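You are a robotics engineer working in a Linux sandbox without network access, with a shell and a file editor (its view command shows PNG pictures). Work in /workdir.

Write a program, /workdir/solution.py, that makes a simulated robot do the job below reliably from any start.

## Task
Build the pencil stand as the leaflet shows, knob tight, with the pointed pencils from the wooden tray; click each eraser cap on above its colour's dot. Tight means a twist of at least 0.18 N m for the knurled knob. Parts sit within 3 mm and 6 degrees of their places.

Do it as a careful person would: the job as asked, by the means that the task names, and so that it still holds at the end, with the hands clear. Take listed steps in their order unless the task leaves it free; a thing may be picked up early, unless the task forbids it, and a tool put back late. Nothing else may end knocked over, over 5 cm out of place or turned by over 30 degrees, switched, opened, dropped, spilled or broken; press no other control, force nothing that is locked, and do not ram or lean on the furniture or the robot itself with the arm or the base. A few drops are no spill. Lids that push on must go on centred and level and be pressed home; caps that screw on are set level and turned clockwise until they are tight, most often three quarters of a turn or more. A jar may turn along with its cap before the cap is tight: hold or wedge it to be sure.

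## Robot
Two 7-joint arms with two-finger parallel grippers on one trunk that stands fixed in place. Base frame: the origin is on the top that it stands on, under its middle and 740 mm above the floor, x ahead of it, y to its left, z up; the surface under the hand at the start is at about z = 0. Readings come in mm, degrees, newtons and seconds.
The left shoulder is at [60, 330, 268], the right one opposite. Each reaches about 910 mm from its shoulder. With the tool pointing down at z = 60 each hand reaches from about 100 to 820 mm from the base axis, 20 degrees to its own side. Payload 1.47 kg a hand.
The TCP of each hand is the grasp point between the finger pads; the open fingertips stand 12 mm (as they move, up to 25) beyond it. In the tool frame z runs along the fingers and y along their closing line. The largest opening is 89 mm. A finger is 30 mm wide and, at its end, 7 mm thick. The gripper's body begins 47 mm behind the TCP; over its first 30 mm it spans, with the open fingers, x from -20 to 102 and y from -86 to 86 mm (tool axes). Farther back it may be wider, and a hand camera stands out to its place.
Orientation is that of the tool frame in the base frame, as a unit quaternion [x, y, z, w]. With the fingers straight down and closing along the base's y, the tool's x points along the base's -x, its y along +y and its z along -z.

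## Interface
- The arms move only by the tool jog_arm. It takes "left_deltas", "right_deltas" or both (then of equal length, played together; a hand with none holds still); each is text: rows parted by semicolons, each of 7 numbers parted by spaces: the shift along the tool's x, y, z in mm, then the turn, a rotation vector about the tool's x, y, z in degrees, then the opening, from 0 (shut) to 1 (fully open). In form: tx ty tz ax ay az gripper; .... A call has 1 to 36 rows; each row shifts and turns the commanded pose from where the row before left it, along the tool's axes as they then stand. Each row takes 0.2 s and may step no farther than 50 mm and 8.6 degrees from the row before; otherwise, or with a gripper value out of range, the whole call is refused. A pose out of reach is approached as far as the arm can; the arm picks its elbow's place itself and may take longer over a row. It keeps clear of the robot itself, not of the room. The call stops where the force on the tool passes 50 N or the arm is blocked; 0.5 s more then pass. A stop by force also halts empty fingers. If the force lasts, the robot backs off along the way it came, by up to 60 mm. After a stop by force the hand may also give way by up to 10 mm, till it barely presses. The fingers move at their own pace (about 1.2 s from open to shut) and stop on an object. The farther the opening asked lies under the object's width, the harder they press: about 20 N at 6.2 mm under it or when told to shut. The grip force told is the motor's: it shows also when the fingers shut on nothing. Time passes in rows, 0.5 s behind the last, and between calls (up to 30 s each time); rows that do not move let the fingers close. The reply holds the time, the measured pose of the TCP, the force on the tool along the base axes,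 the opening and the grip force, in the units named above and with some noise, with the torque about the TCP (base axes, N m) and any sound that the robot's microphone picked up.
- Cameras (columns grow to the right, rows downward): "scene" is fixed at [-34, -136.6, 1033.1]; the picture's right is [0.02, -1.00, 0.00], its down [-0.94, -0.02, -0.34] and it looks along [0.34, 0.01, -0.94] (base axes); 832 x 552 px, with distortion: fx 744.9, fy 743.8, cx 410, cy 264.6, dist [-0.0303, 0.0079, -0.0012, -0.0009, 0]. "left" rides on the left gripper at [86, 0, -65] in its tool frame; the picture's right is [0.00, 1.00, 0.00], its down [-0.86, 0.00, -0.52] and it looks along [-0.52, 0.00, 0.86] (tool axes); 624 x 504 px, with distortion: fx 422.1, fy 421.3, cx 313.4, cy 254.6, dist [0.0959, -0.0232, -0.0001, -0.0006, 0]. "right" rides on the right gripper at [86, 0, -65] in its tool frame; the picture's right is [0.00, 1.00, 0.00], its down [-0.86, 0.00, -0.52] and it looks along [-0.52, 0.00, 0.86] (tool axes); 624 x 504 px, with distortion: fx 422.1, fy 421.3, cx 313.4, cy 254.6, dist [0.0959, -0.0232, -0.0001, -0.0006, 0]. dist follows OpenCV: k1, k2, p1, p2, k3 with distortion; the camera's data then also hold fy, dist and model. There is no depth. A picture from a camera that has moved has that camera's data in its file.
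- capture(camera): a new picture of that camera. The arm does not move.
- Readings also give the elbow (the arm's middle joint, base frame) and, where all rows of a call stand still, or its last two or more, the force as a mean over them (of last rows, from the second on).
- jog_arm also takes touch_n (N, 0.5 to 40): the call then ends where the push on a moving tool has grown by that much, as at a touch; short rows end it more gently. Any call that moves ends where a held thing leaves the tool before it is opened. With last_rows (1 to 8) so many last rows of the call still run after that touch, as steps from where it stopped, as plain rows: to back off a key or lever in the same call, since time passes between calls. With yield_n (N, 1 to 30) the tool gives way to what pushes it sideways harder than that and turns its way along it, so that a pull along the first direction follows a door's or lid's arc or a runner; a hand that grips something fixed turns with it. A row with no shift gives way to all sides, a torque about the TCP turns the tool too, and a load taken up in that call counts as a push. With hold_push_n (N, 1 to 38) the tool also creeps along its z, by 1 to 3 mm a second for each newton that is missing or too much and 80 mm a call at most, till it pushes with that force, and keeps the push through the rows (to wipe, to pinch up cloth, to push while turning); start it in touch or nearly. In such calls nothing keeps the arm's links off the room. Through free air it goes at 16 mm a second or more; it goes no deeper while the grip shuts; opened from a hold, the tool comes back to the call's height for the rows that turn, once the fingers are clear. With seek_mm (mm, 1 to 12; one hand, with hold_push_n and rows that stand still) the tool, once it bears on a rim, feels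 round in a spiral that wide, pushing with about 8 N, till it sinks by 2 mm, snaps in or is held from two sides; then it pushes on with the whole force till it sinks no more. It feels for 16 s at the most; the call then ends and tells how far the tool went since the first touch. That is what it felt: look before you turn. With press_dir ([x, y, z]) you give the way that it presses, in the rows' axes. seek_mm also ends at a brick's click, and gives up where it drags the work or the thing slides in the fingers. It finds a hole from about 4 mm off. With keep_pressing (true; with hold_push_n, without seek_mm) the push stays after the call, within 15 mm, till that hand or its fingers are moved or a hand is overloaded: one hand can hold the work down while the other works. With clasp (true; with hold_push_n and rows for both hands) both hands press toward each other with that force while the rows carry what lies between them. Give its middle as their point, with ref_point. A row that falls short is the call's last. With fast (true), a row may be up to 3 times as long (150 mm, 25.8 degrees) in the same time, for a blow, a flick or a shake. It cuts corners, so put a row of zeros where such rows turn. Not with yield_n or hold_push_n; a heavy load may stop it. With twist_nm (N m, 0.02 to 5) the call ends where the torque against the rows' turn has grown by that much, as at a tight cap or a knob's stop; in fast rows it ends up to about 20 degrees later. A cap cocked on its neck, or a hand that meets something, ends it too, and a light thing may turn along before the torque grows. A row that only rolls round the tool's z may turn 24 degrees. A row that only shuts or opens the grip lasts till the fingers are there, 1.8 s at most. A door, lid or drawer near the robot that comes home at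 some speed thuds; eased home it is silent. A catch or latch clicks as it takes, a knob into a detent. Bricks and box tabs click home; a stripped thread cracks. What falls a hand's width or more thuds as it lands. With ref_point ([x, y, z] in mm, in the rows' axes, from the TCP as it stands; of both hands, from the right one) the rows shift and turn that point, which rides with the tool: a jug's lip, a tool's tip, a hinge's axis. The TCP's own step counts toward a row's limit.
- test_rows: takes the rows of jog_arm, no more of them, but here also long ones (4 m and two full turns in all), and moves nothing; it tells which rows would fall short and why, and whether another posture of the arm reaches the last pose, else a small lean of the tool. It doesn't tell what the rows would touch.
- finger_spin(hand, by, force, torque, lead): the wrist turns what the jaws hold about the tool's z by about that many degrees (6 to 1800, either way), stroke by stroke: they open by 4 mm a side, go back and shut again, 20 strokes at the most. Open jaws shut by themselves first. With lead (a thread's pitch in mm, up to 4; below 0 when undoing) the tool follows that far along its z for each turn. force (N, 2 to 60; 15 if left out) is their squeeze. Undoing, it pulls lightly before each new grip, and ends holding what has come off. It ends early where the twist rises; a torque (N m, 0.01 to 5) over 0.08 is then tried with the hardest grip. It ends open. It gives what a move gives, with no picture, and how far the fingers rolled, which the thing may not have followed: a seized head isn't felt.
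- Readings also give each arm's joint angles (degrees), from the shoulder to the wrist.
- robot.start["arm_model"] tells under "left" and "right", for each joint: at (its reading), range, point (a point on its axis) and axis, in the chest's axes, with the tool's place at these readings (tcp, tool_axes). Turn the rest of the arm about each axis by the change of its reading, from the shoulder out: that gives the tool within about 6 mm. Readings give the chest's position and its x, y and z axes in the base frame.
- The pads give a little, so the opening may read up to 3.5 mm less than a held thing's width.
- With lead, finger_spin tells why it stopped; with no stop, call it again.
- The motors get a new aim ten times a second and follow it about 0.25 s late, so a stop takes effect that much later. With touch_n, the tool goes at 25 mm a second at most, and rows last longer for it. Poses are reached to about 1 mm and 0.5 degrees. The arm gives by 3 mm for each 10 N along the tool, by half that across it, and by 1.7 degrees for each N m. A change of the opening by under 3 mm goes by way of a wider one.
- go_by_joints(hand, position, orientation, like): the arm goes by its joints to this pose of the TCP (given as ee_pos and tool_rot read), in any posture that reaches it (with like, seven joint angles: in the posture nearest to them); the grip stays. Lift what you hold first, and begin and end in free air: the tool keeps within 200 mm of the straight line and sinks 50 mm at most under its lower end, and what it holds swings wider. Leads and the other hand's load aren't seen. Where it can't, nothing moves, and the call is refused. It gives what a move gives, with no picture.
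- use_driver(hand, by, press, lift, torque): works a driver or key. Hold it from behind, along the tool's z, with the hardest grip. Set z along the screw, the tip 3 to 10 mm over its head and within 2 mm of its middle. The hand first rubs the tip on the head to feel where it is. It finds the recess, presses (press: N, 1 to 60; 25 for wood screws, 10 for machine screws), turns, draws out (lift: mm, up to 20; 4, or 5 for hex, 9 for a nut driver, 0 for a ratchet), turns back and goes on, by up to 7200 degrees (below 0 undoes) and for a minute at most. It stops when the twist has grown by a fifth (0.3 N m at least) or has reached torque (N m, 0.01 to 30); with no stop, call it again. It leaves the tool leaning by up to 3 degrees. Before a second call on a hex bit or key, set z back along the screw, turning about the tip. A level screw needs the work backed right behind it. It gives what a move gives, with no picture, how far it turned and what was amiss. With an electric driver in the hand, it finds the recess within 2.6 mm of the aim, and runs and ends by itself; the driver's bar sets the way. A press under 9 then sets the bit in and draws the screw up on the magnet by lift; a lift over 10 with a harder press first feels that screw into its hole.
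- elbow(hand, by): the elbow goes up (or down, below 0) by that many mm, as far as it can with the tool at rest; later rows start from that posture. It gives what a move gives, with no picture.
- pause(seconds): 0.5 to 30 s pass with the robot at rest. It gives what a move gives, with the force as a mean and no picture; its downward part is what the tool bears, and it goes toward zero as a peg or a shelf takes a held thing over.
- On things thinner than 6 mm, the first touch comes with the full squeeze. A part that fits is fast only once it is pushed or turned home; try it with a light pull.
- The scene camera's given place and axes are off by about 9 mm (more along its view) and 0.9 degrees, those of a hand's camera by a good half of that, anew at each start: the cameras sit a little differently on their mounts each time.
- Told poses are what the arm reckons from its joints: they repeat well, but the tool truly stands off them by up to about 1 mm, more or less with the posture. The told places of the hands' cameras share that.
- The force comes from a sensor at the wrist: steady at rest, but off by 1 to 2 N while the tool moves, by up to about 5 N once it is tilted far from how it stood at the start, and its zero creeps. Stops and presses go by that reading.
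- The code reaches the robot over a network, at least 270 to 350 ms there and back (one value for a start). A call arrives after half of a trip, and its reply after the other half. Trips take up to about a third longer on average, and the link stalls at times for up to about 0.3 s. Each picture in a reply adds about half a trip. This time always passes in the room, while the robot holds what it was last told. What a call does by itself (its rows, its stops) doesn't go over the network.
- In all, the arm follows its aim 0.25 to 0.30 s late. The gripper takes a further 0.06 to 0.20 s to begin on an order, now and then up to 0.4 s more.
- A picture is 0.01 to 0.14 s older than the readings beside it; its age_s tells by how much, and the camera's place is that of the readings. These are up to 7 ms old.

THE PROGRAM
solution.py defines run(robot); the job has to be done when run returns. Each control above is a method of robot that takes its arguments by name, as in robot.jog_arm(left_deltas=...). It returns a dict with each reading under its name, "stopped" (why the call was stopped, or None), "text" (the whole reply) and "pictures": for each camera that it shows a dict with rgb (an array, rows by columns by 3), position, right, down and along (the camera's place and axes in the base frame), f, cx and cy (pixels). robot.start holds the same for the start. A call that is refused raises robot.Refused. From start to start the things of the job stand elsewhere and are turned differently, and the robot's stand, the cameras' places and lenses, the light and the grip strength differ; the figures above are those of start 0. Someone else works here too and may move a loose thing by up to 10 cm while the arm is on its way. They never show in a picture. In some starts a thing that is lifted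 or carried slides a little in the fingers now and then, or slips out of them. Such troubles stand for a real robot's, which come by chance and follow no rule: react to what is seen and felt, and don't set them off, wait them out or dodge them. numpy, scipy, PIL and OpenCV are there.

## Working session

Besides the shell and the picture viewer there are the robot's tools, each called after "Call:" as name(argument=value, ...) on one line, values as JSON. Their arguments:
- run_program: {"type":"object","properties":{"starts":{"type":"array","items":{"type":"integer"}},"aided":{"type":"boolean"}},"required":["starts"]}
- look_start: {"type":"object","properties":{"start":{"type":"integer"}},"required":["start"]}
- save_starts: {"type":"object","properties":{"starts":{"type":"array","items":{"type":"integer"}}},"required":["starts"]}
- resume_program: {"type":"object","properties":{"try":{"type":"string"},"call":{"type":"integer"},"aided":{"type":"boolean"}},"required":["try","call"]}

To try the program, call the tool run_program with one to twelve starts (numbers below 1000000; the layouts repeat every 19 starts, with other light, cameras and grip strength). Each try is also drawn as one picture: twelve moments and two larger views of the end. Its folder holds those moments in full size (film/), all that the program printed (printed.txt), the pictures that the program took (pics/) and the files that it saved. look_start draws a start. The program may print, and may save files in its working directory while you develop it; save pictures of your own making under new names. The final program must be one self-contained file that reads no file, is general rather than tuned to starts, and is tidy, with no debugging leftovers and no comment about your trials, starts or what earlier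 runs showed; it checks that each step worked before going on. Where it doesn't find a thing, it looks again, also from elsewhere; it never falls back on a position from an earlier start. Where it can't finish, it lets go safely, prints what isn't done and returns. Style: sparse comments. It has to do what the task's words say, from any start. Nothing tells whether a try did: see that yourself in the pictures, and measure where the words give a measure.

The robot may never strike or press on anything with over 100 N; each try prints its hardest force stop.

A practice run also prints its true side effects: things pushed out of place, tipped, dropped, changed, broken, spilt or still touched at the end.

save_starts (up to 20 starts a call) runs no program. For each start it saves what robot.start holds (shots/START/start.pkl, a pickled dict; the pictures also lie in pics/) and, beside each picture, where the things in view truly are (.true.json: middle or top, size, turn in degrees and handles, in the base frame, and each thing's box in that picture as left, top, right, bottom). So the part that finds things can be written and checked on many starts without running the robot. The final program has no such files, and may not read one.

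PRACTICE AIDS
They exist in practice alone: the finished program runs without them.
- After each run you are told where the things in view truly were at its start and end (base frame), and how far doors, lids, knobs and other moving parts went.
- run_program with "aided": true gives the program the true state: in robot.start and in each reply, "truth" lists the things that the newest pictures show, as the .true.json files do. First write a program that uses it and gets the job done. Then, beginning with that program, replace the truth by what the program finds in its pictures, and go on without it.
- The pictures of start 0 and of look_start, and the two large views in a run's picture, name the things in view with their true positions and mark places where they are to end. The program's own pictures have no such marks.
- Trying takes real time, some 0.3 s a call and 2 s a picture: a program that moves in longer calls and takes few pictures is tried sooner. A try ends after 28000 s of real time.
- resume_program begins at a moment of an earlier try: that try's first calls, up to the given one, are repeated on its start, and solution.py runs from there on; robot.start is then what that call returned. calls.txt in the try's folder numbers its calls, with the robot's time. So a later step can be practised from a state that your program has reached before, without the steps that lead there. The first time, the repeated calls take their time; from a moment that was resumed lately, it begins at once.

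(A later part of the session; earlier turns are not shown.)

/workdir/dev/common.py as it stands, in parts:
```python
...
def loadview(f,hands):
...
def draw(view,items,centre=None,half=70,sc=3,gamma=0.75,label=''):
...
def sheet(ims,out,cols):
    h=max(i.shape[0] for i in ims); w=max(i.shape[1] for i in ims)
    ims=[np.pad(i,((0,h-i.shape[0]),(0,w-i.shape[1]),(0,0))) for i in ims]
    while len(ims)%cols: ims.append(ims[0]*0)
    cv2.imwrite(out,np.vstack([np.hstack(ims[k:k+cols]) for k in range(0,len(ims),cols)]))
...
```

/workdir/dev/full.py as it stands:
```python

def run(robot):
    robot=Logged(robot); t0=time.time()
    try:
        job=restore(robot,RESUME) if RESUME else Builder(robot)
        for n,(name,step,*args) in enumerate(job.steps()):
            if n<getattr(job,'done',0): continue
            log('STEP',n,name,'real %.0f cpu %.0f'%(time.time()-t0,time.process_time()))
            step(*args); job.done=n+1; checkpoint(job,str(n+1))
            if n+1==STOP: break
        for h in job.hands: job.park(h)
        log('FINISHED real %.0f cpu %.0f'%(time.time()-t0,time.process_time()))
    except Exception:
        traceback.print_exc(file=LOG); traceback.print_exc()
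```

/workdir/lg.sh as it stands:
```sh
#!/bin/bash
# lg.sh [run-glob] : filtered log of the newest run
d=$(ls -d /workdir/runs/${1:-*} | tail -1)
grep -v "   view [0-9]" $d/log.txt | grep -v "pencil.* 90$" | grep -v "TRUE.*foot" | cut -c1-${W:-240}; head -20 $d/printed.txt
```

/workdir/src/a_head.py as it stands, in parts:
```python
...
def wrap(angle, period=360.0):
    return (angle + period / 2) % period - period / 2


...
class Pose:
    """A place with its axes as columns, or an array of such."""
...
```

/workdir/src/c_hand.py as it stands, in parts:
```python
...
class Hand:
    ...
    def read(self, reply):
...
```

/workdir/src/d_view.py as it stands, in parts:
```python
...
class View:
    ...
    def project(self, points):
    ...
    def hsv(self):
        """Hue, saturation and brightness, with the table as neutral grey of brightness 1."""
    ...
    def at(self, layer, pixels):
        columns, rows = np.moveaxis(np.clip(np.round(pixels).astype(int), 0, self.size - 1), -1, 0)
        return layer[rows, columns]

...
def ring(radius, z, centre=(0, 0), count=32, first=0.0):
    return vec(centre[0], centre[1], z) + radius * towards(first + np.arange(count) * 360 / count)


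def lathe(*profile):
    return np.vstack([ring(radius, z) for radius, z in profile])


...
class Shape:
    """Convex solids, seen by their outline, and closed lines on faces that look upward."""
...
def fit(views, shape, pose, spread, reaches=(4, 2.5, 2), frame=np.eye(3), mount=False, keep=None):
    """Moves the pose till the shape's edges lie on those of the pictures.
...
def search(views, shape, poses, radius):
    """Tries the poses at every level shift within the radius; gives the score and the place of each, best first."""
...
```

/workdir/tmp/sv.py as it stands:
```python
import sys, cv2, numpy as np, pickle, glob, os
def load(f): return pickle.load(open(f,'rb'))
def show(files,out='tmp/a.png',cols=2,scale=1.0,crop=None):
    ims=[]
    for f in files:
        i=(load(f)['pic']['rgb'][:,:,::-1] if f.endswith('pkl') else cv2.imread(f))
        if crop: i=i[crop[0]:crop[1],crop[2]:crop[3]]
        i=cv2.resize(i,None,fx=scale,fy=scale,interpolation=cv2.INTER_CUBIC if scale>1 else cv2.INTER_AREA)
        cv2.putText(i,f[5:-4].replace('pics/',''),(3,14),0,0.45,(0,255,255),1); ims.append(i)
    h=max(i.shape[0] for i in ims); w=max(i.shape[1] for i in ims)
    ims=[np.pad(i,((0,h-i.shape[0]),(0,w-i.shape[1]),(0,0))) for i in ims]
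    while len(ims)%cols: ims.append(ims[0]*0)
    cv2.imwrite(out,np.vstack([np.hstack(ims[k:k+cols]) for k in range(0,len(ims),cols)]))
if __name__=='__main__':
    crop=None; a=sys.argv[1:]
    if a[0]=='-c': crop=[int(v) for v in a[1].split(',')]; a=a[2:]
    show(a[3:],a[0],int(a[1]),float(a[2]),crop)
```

View /workdir/tmp/a.png

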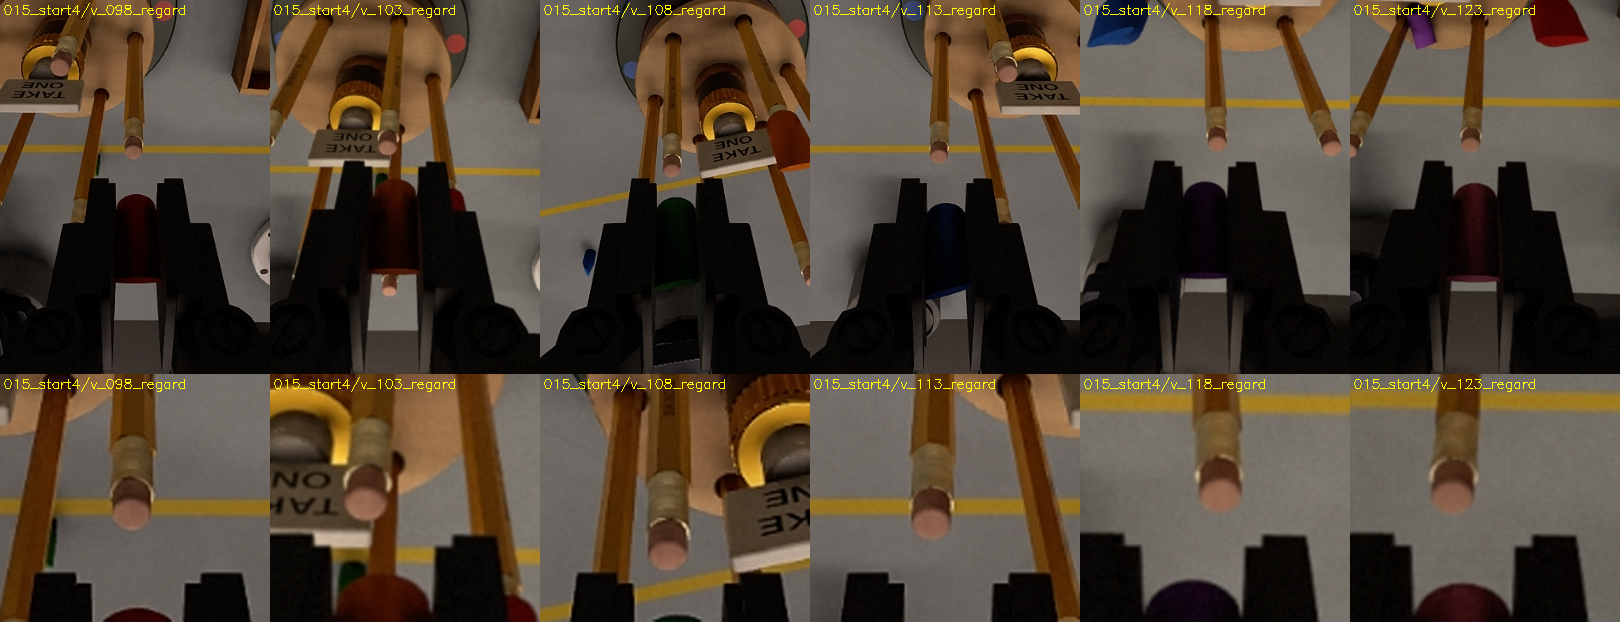

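```bash
cd /workdir && W=200 ./lg.sh 015_start4 | sed -n '/STEP 17 /,/# top/p' | sed -n '/gripped/,$p'; python3 tmp/sv.py -c 280,504,230,400 tmp/a.png 4 2.2 runs/015_start4/v_1{07,08,12,13}*; python3 - <<'E'
import pickle
f=open('/workdir/runs/015_start1/rec.pkl','rb'); pickle.load(f)
for i in range(1,91):
    n,r=pickle.load(f)
    if i in(87,88): print(i,n,[l for l in r['text'].split('\n') if not l.startswith(('left','chest'))])
E
sed -n 86,92p runs/015_start1/calls.txt
```

```text
  # gripped 12.7 12.5 [ 0.2  -0.48  0.56]
617 1221s take/slide l {3x[0 -0 -19.33 0 0 -0 0]} -> [117.6, 83.0, 85.5] F [0.0, -0.2, 0.0] Tz -0.01 gap 12.7 
  # in hand [-0.13  0.06 -0.19] [ 0.1   0.43 -0.25] 1.0 12.7
   TRUE held blue cap [118.0, 84.0, 71.0] yaw -180.0 tilt 0 err [0.5 0.1 0.2] tool [-0.1 -0.5 -0.2] 
620 1226s mount/go l [320.7, -51.0, 311.2] [56, -4, 0, 107, 0, 76, 56] -> [321.0, -51.0, 311.4] F [-0.2, 0.0, 0.1] Tz 0.01 gap 12.5 
621 1227s mount/go l [320.7, -51.0, 261.2] [56, -3, 0, 114, 0, 68, 56] -> [320.6, -50.8, 260.5] F [0.0, 0.1, -0.8] Tz -0.01 gap 12.5 
  # in hand [-1.8   0.07 -1.24] [ 0.05  0.06 -0.15] 0.71 12.5
   TRUE held blue cap [320.0, -51.0, 250.0] yaw -67.0 tilt 0 err [ 0.1 -0.   3.5] tool [ 0.1  0.1 -3.5] SLIP
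  # top 0.62 0.93 [-0.81  0.44 -0.11] 2.4 [  6.98   2.13 189.72]
87 pause ['time_s: 156.9', 'right_ee_pos: [200.4, -186.1, 101.7]', 'right_tool_rot: [0.865, 0.401, -0.272, 0.128]', 'right_wrist_force: [0.4, -0.7, -1.7]', 'right_mean force: [0.31, -0.48, -1.43]', 'right_wrist_torque: [0.03, 0.07, -0.06]', 'right_finger_gap: 32.8', 'right_gripper_force: 23.2', 'right_joint angles: [47.3, -9.2, 0.1, 150.4, -1.6, 73.8, -1.5]', 'right_elbow: [63.0, -326.0, 566.1]']
88 capture ['taken']
86 157.2 s capture
87 158.7 s go_by_joints
88 160.4 s go_by_joints
```

View /workdir/tmp/a.png

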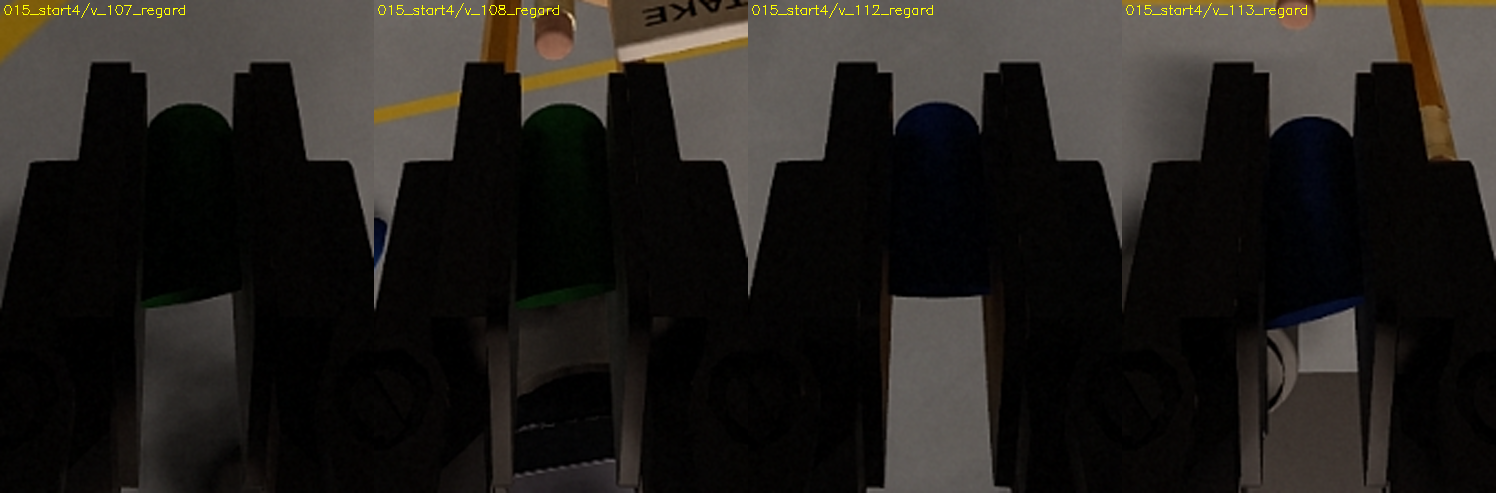

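```bash
cd /workdir && cat > tmp/e2.py <<'E'
exec(open('/workdir/dev/common.py').read())
ERASER=Shape([lathe((3.25,-6.5),(3.25,0))],[ring(3.1,0)])
hands={}; ims=[]
for f,xy in zip(open('tmp/l.txt').read().split()+['runs/014_start0/v_001_x.pkl'],[(320,-139),(358,-117),(358,-73),(320,-51),(282,-73),(282,-117),(358,-73)]):
    if not os.path.exists(f): f=glob.glob('runs/014_start0/v_001*')[0]
    v=loadview(f,hands)
    sc,p=search([v],ERASER,[Pose((*xy,207.5))],8)[0]
    q,s=fit([v],ERASER,p,(1.5,1.5,0,0,0,0),reaches=(3,2))
    h,sa,va=v.hsv(); px=v.project(q(np.vstack([ring(1.5,0,count=8),ring(1.5,-4,count=4)])))
    print(round(sc,2),round(s,2),p.p-[*xy,0],q.p-[*xy,0],[np.percentile(v.at(l,px),[0,50,100]) for l in (wrap(h),sa,va)])
    ims.append(draw(v,[(ERASER,q)],q.p,25,4.4))
sheet(ims,'tmp/a.png',7)
E
python3 tmp/e2.py
```

```text
0.54 0.87 [  2.94   0.75 207.5 ] [  3.02   0.8  207.5 ] [array([17.89, 18.69, 21.56]), array([0.41, 0.41, 0.62]), array([0.66, 1.32, 1.4 ])]
0.73 0.8 [ -1.88   3.56 207.5 ] [ -1.88   3.07 207.5 ] [array([17.31, 18.83, 21.17]), array([0.39, 0.4 , 0.61]), array([0.65, 1.31, 1.39])]
0.58 0.66 [ -3.61   1.5  207.5 ] [ -3.16   1.63 207.5 ] [array([18.  , 18.7 , 22.19]), array([0.4 , 0.41, 0.6 ]), array([0.67, 1.27, 1.42])]
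0.66 0.79 [  1.5    2.23 207.5 ] [  2.04   2.18 207.5 ] [array([18.12, 18.54, 21.56]), array([0.4 , 0.41, 0.64]), array([0.65, 1.28, 1.3 ])]
0.66 0.69 [  0.1   -3.27 207.5 ] [  0.54  -3.23 207.5 ] [array([18.02, 18.32, 19.62]), array([0.4 , 0.4 , 0.67]), array([0.62, 1.28, 1.3 ])]
0.53 0.67 [ -0.61   2.75 207.5 ] [ -0.49   2.39 207.5 ] [array([16.95, 19.02, 21.34]), array([0.4 , 0.41, 0.63]), array([0.68, 1.28, 1.37])]
0.53 0.61 [  5.11  -1.79 207.5 ] [  4.76  -1.58 207.5 ] [array([17.7 , 19.45, 20.53]), array([0.4 , 0.41, 0.6 ]), array([0.74, 1.34, 1.42])]
```

View /workdir/tmp/a.png

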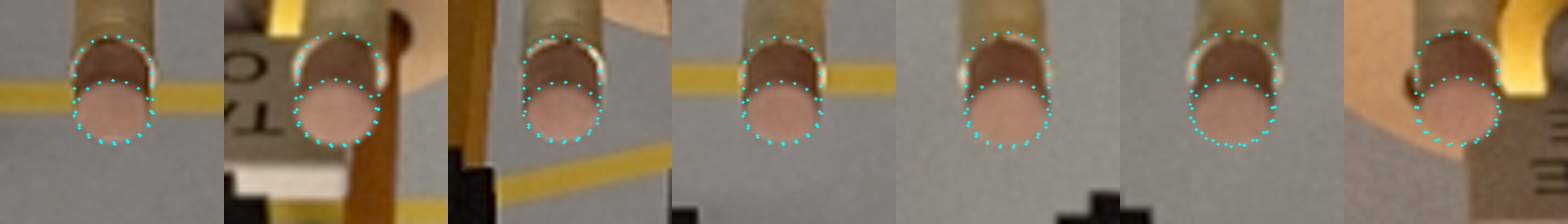

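```bash
cd /workdir && ls && wc -l src/*.py dev/*.py && cat build.sh mk.sh lg.sh && cat src/a_head.py src/b_arm.py
```

```text
__pycache__
build.sh
dev
lg.sh
mk.sh
pics
runs
shots
solution.py
src
start0
tmp
   99 src/a_head.py
  139 src/b_arm.py
  165 src/c_hand.py
  280 src/d_view.py
  200 src/e_parts.py
  295 src/g_cell.py
  166 src/h_grip.py
  173 src/j_job.py
   31 dev/collect.py
   32 dev/common.py
   14 dev/full.py
   19 dev/geom.py
   53 dev/lib0.py
   71 dev/rec.py
   24 dev/t1.py
 1761 total
#!/bin/bash
cd /workdir; cat src/[a-z]_*.py "$@" > solution.py; python3 -m py_compile solution.py
#!/bin/bash
# mk.sh [checkpoint] [stop]
cd /workdir; printf "\nRESUME='%s'; STOP=%s\n" "$1" "${2:-99}" > tmp/opt.py; ./build.sh dev/rec.py tmp/opt.py dev/full.py
#!/bin/bash
# lg.sh [run-glob] : filtered log of the newest run
d=$(ls -d /workdir/runs/${1:-*} | tail -1)
grep -v "   view [0-9]" $d/log.txt | grep -v "pencil.* 90$" | grep -v "TRUE.*foot" | cut -c1-${W:-240}; head -20 $d/printed.txt
"""Builds the pencil stand. Lengths are in mm and angles in degrees, in the base frame."""
from contextlib import suppress

import cv2
import numpy as np
from scipy.optimize import least_squares
from scipy.spatial.transform import Rotation

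UP = np.array([0.0, 0.0, 1.0])
FULL_GAP = 88.8
CAMERA_PLACE, CAMERA_PITCH = np.array([86.0, 0.0, -65.0]), 31.2
CAMERA_AXES = Rotation.from_euler("zy", [90, -CAMERA_PITCH], degrees=True).as_matrix()


class Trouble(Exception):
    """A step can't go on as planned."""


class Dropped(Trouble):
    """The held part has left the fingers."""


def vec(*values):
    return np.array(values, float)


def unit(v):
    return v / (np.linalg.norm(v, axis=-1, keepdims=True) + 1e-12)


def wrap(angle, period=360.0):
    return (angle + period / 2) % period - period / 2


def towards(angle):
    a = np.radians(angle)
    return np.stack([np.cos(a), np.sin(a), 0 * a], -1)


def bearing(v):
    return np.degrees(np.arctan2(v[..., 1], v[..., 0]))


def at_height(p, z):
    return vec(p[0], p[1], z)


def turned(rotvec):
    return Rotation.from_rotvec(rotvec, degrees=True).as_matrix()


def rotvec_of(matrix):
    return Rotation.from_matrix(matrix).as_rotvec(degrees=True)


def tool_axes(heading, lean=0.0):
    """The camera stands towards the heading; the fingers lean that way from straight down."""
    heading, lean = np.broadcast_arrays(np.asarray(heading, float), np.radians(lean))
    ahead, sin, cos = towards(heading), np.sin(lean)[..., None], np.cos(lean)[..., None]
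    x, z = ahead * cos + UP * sin, ahead * sin - UP * cos
    return np.stack([x, np.cross(z, x), z], -1)


class Pose:
    """A place with its axes as columns, or an array of such."""

    def __init__(self, p, axes=np.eye(3)):
        self.p, self.axes = np.array(p, float), axes

    @classmethod
    def upright(cls, p, yaw=0.0):
        return cls(p, turned(np.multiply.outer(yaw, UP)))

    @property
    def yaw(self):
        return bearing(self.axes[..., 0])

    @property
    def tilt(self):
        return np.degrees(np.arccos(np.clip(self.axes[..., 2, 2], -1, 1)))

    def __call__(self, points):
        return self.p + points @ self.axes.T

    def __mul__(self, inner):
        return Pose(self.p + (self.axes @ inner.p[..., None])[..., 0], self.axes @ inner.axes)

    def __getitem__(self, k):
        return Pose(np.broadcast_to(self.p, self.axes.shape[:-1])[k], self.axes[k])

    def inverse(self):
        back = np.swapaxes(self.axes, -1, -2)
        return Pose(-(back @ self.p[..., None])[..., 0], back)

    def raised(self, by):
        return Pose(self.p + by * UP, self.axes)

    def nudged(self, delta):
        return Pose(self.p + delta[:3], turned(delta[3:]) @ self.axes)


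# ---------------------------------------------------------------- kinematics

class Chain:
    """Forward and inverse kinematics of one arm, on batches of postures."""

    def __init__(self, start, side):
        model = start["arm_model"][side]
        chest, axes = np.array(start["chest position"]), np.array(start["chest axes"])
        self.zero = np.array(model["at"], float)
        self.low, self.high = np.array(model["range"], float).T
        self.points = chest + np.array(model["point"]) @ axes
        self.axes = unit(np.array(model["axis"]) @ axes)
        self.tcp = chest + np.array(model["tcp"]) @ axes
        self.tool = Rotation.from_matrix((np.array(model["tool_axes"]) @ axes).T).as_matrix()
        self.shoulder = self.points[0]
        self.sense = np.sign(self.axes[0, 2])
        self.skew = np.cross(np.eye(3), self.axes[:, None])

    def forward(self, q):
        """Joint points, joint axes, the TCP and the tool's axes."""
        delta = np.radians(np.atleast_2d(q) - self.zero)[..., None, None]
        rot, shift = np.tile(np.eye(3), (len(delta), 1, 1)), np.zeros((len(delta), 3))
        points, axes = [], []
        for i, k in enumerate(self.skew):
            points.append(rot @ self.points[i] + shift)
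            axes.append(rot @ self.axes[i])
            rot = rot @ (np.eye(3) + np.sin(delta[:, i]) * k + (1 - np.cos(delta[:, i])) * (k @ k))
            shift = points[-1] - rot @ self.points[i]
        return np.stack(points, 1), np.stack(axes, 1), rot @ self.tcp + shift, rot @ self.tool

    def seed(self, p, axes):
        wrist = p - 247 * axes[..., 2] - self.shoulder
        azimuth = bearing(wrist)
        heading = bearing(axes[..., 1]) + 90
        q = np.tile(vec(0, -10, 0, 115, 0, 70, 0), (len(p), 1))
        q[:, 0] = self.sense * azimuth
        q[:, 6] = self.sense * wrap(azimuth - heading)
        return q

    def pose(self, q):
        return Pose(*self.forward(q)[2:])

    def solve(self, poses, seed=None):
        """Elbow-up postures for the poses, and which of them reach."""
        p, axes = poses.p.reshape(-1, 3), poses.axes.reshape(-1, 3, 3)
        count = max(len(p), len(axes))
        p, axes = np.broadcast_to(p, (count, 3)), np.broadcast_to(axes, (count, 3, 3))
        q = self.seed(p, axes) if seed is None else np.array(np.broadcast_to(seed, (count, 7)))
        free = [0, 1, 3, 4, 5, 6]
        for _ in range(30):
            points, joint_axes, tcp, tool = self.forward(q)
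            error = np.hstack([(p - tcp) / 300, np.radians(rotvec_of(axes @ tool.transpose(0, 2, 1)))])
            jac = np.concatenate([np.cross(joint_axes, tcp[:, None] - points) / 300, joint_axes], 2)[:, free]
            step = np.linalg.solve(jac @ jac.transpose(0, 2, 1) + 2e-3 * np.eye(6), jac @ error[..., None])[..., 0]
            step = np.degrees(step)
            q[:, free] += step / np.maximum(1, np.abs(step).max(1, keepdims=True) / 20)
            if seed is None:
                q[:, 6] = wrap(q[:, 6])
            if np.abs(step).max() < 0.02:
                break
        return q, np.abs(error).max(1) < 0.004

    def ease(self, q):
        """How far a posture is from joint limits and singular ones; below 0 it won't do."""
        limits = np.minimum(q - self.low, self.high - q) - vec(8, 8, 8, 3, 8, 8, 6)
        return np.minimum.reduce([limits.min(1), q[:, 3] - 36, q[:, 5] - 10])

    def bodies(self, q, gap, load=None):
        """Spheres round the links and round the hand with its load, as x, y, z, radius."""
        points, axes, tcp, tool = self.forward(q)
        shoulder, elbow, wrist = points[:, 1], points[:, 3], points[:, 5]
        top = tcp - 247 * tool[..., 2]
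        links = [shoulder + (elbow - shoulder) * t for t in (0.0, 0.35, 0.7, 1.0)]
        links += [elbow + (wrist - elbow) * t for t in (0.2, 0.4, 0.6, 0.8, 1.0)]
        links += [top, top + 45 * tool[..., 2]]
        radii = vec(70, 68, 66, 66, 62, 70, 76, 76, 72, 52, 48)
        links = np.dstack([np.stack(links, 1), np.tile(radii, (len(tcp), 1))])
        local = hand_spheres(gap) if load is None else np.vstack([hand_spheres(gap), load])
        centres = tcp[:, None] + local[:, :3] @ tool.transpose(0, 2, 1)
        return links, np.dstack([centres, np.tile(local[:, 3], (len(tcp), 1))])


def fingertip(gap):
    """How far the fingertips stand beyond the TCP."""
    return np.interp(gap, [0, 18, 31, 44, 67, 89], [24.3, 24.8, 24.3, 23, 19, 12])


def hand_spheres(gap):
    end, half = fingertip(gap), gap / 2
    spheres = [(0, 0, -160, 46), (86, 0, -68, 24), (66, 0, -90, 13), (48, 0, -104, 13)]
    for side in (-1, 1):
        spheres += [(3, side * 17, -122, 40), (4, side * 22, -90, 34)]
        spheres += [(x, side * y, -60, 14) for x in (-7, 17) for y in (12, 38)]
        spheres += [(0, side * (half + 24), end - 70, 20), (0, side * (half + 12), end - 46, 13)]
        spheres += [(x, side * (half + y), end - 1, 1) for x in (-14, 14) for y in (1, 6)]
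        spheres += [(x, side * (half + 3.5), end - 3.5, 3.5) for x in (-11.5, -4, 4, 11.5)]
        spheres += [(x, side * (half + 5), end - 11, 5) for x in (-10, 0, 10)]
        spheres += [(x, side * (half + 7), end - z, 7) for x in (-8, 8) for z in (20, 32)]
    return np.array(spheres, float)


class Room:
    """What the arms keep clear of: the table, upright cylinders and boxes."""

    def __init__(self):
        self.cylinders = {}
        self.boxes = {}

    def put(self, name, p, radius, top):
        self.cylinders[name] = vec(p[0], p[1], radius, top)

    def put_box(self, name, pose, half):
        self.boxes[name] = pose, half

    def drop(self, name):
        self.cylinders.pop(name, None)
        self.boxes.pop(name, None)

    def distance(self, spheres, skip=(), floor=None):
        """With floor, the fingers may come right down to the things that are no higher than that."""
        centres, radii = spheres[..., :3], spheres[..., 3]
        gaps = [centres[..., 2] if floor is None else np.where(radii > 8, centres[..., 2] - floor, 1e3)]
        lowest = -1 if floor is None else floor + 0.5
        for name, (x, y, radius, top) in self.cylinders.items():
            if name not in skip and top > lowest:
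                side, above = np.hypot(centres[..., 0] - x, centres[..., 1] - y) - radius, centres[..., 2] - top
                gaps.append(np.hypot(np.maximum(side, 0), np.maximum(above, 0)) + np.minimum(np.maximum(side, above), 0))
        for name, (pose, half) in self.boxes.items():
            if name not in skip and pose.p[2] + np.abs(pose.axes[2]) @ half > lowest:
                out = np.abs((centres - pose.p) @ pose.axes) - half
                gaps.append(np.linalg.norm(np.maximum(out, 0), axis=-1) + np.minimum(out.max(-1), 0))
        return (np.min(gaps, 0) - radii).min(-1)


def sphere_gap(a, b):
    apart = np.linalg.norm(a[..., :, None, :3] - b[..., None, :, :3], axis=-1)
    return (apart - a[..., :, None, 3] - b[..., None, :, 3]).min((-1, -2))
```

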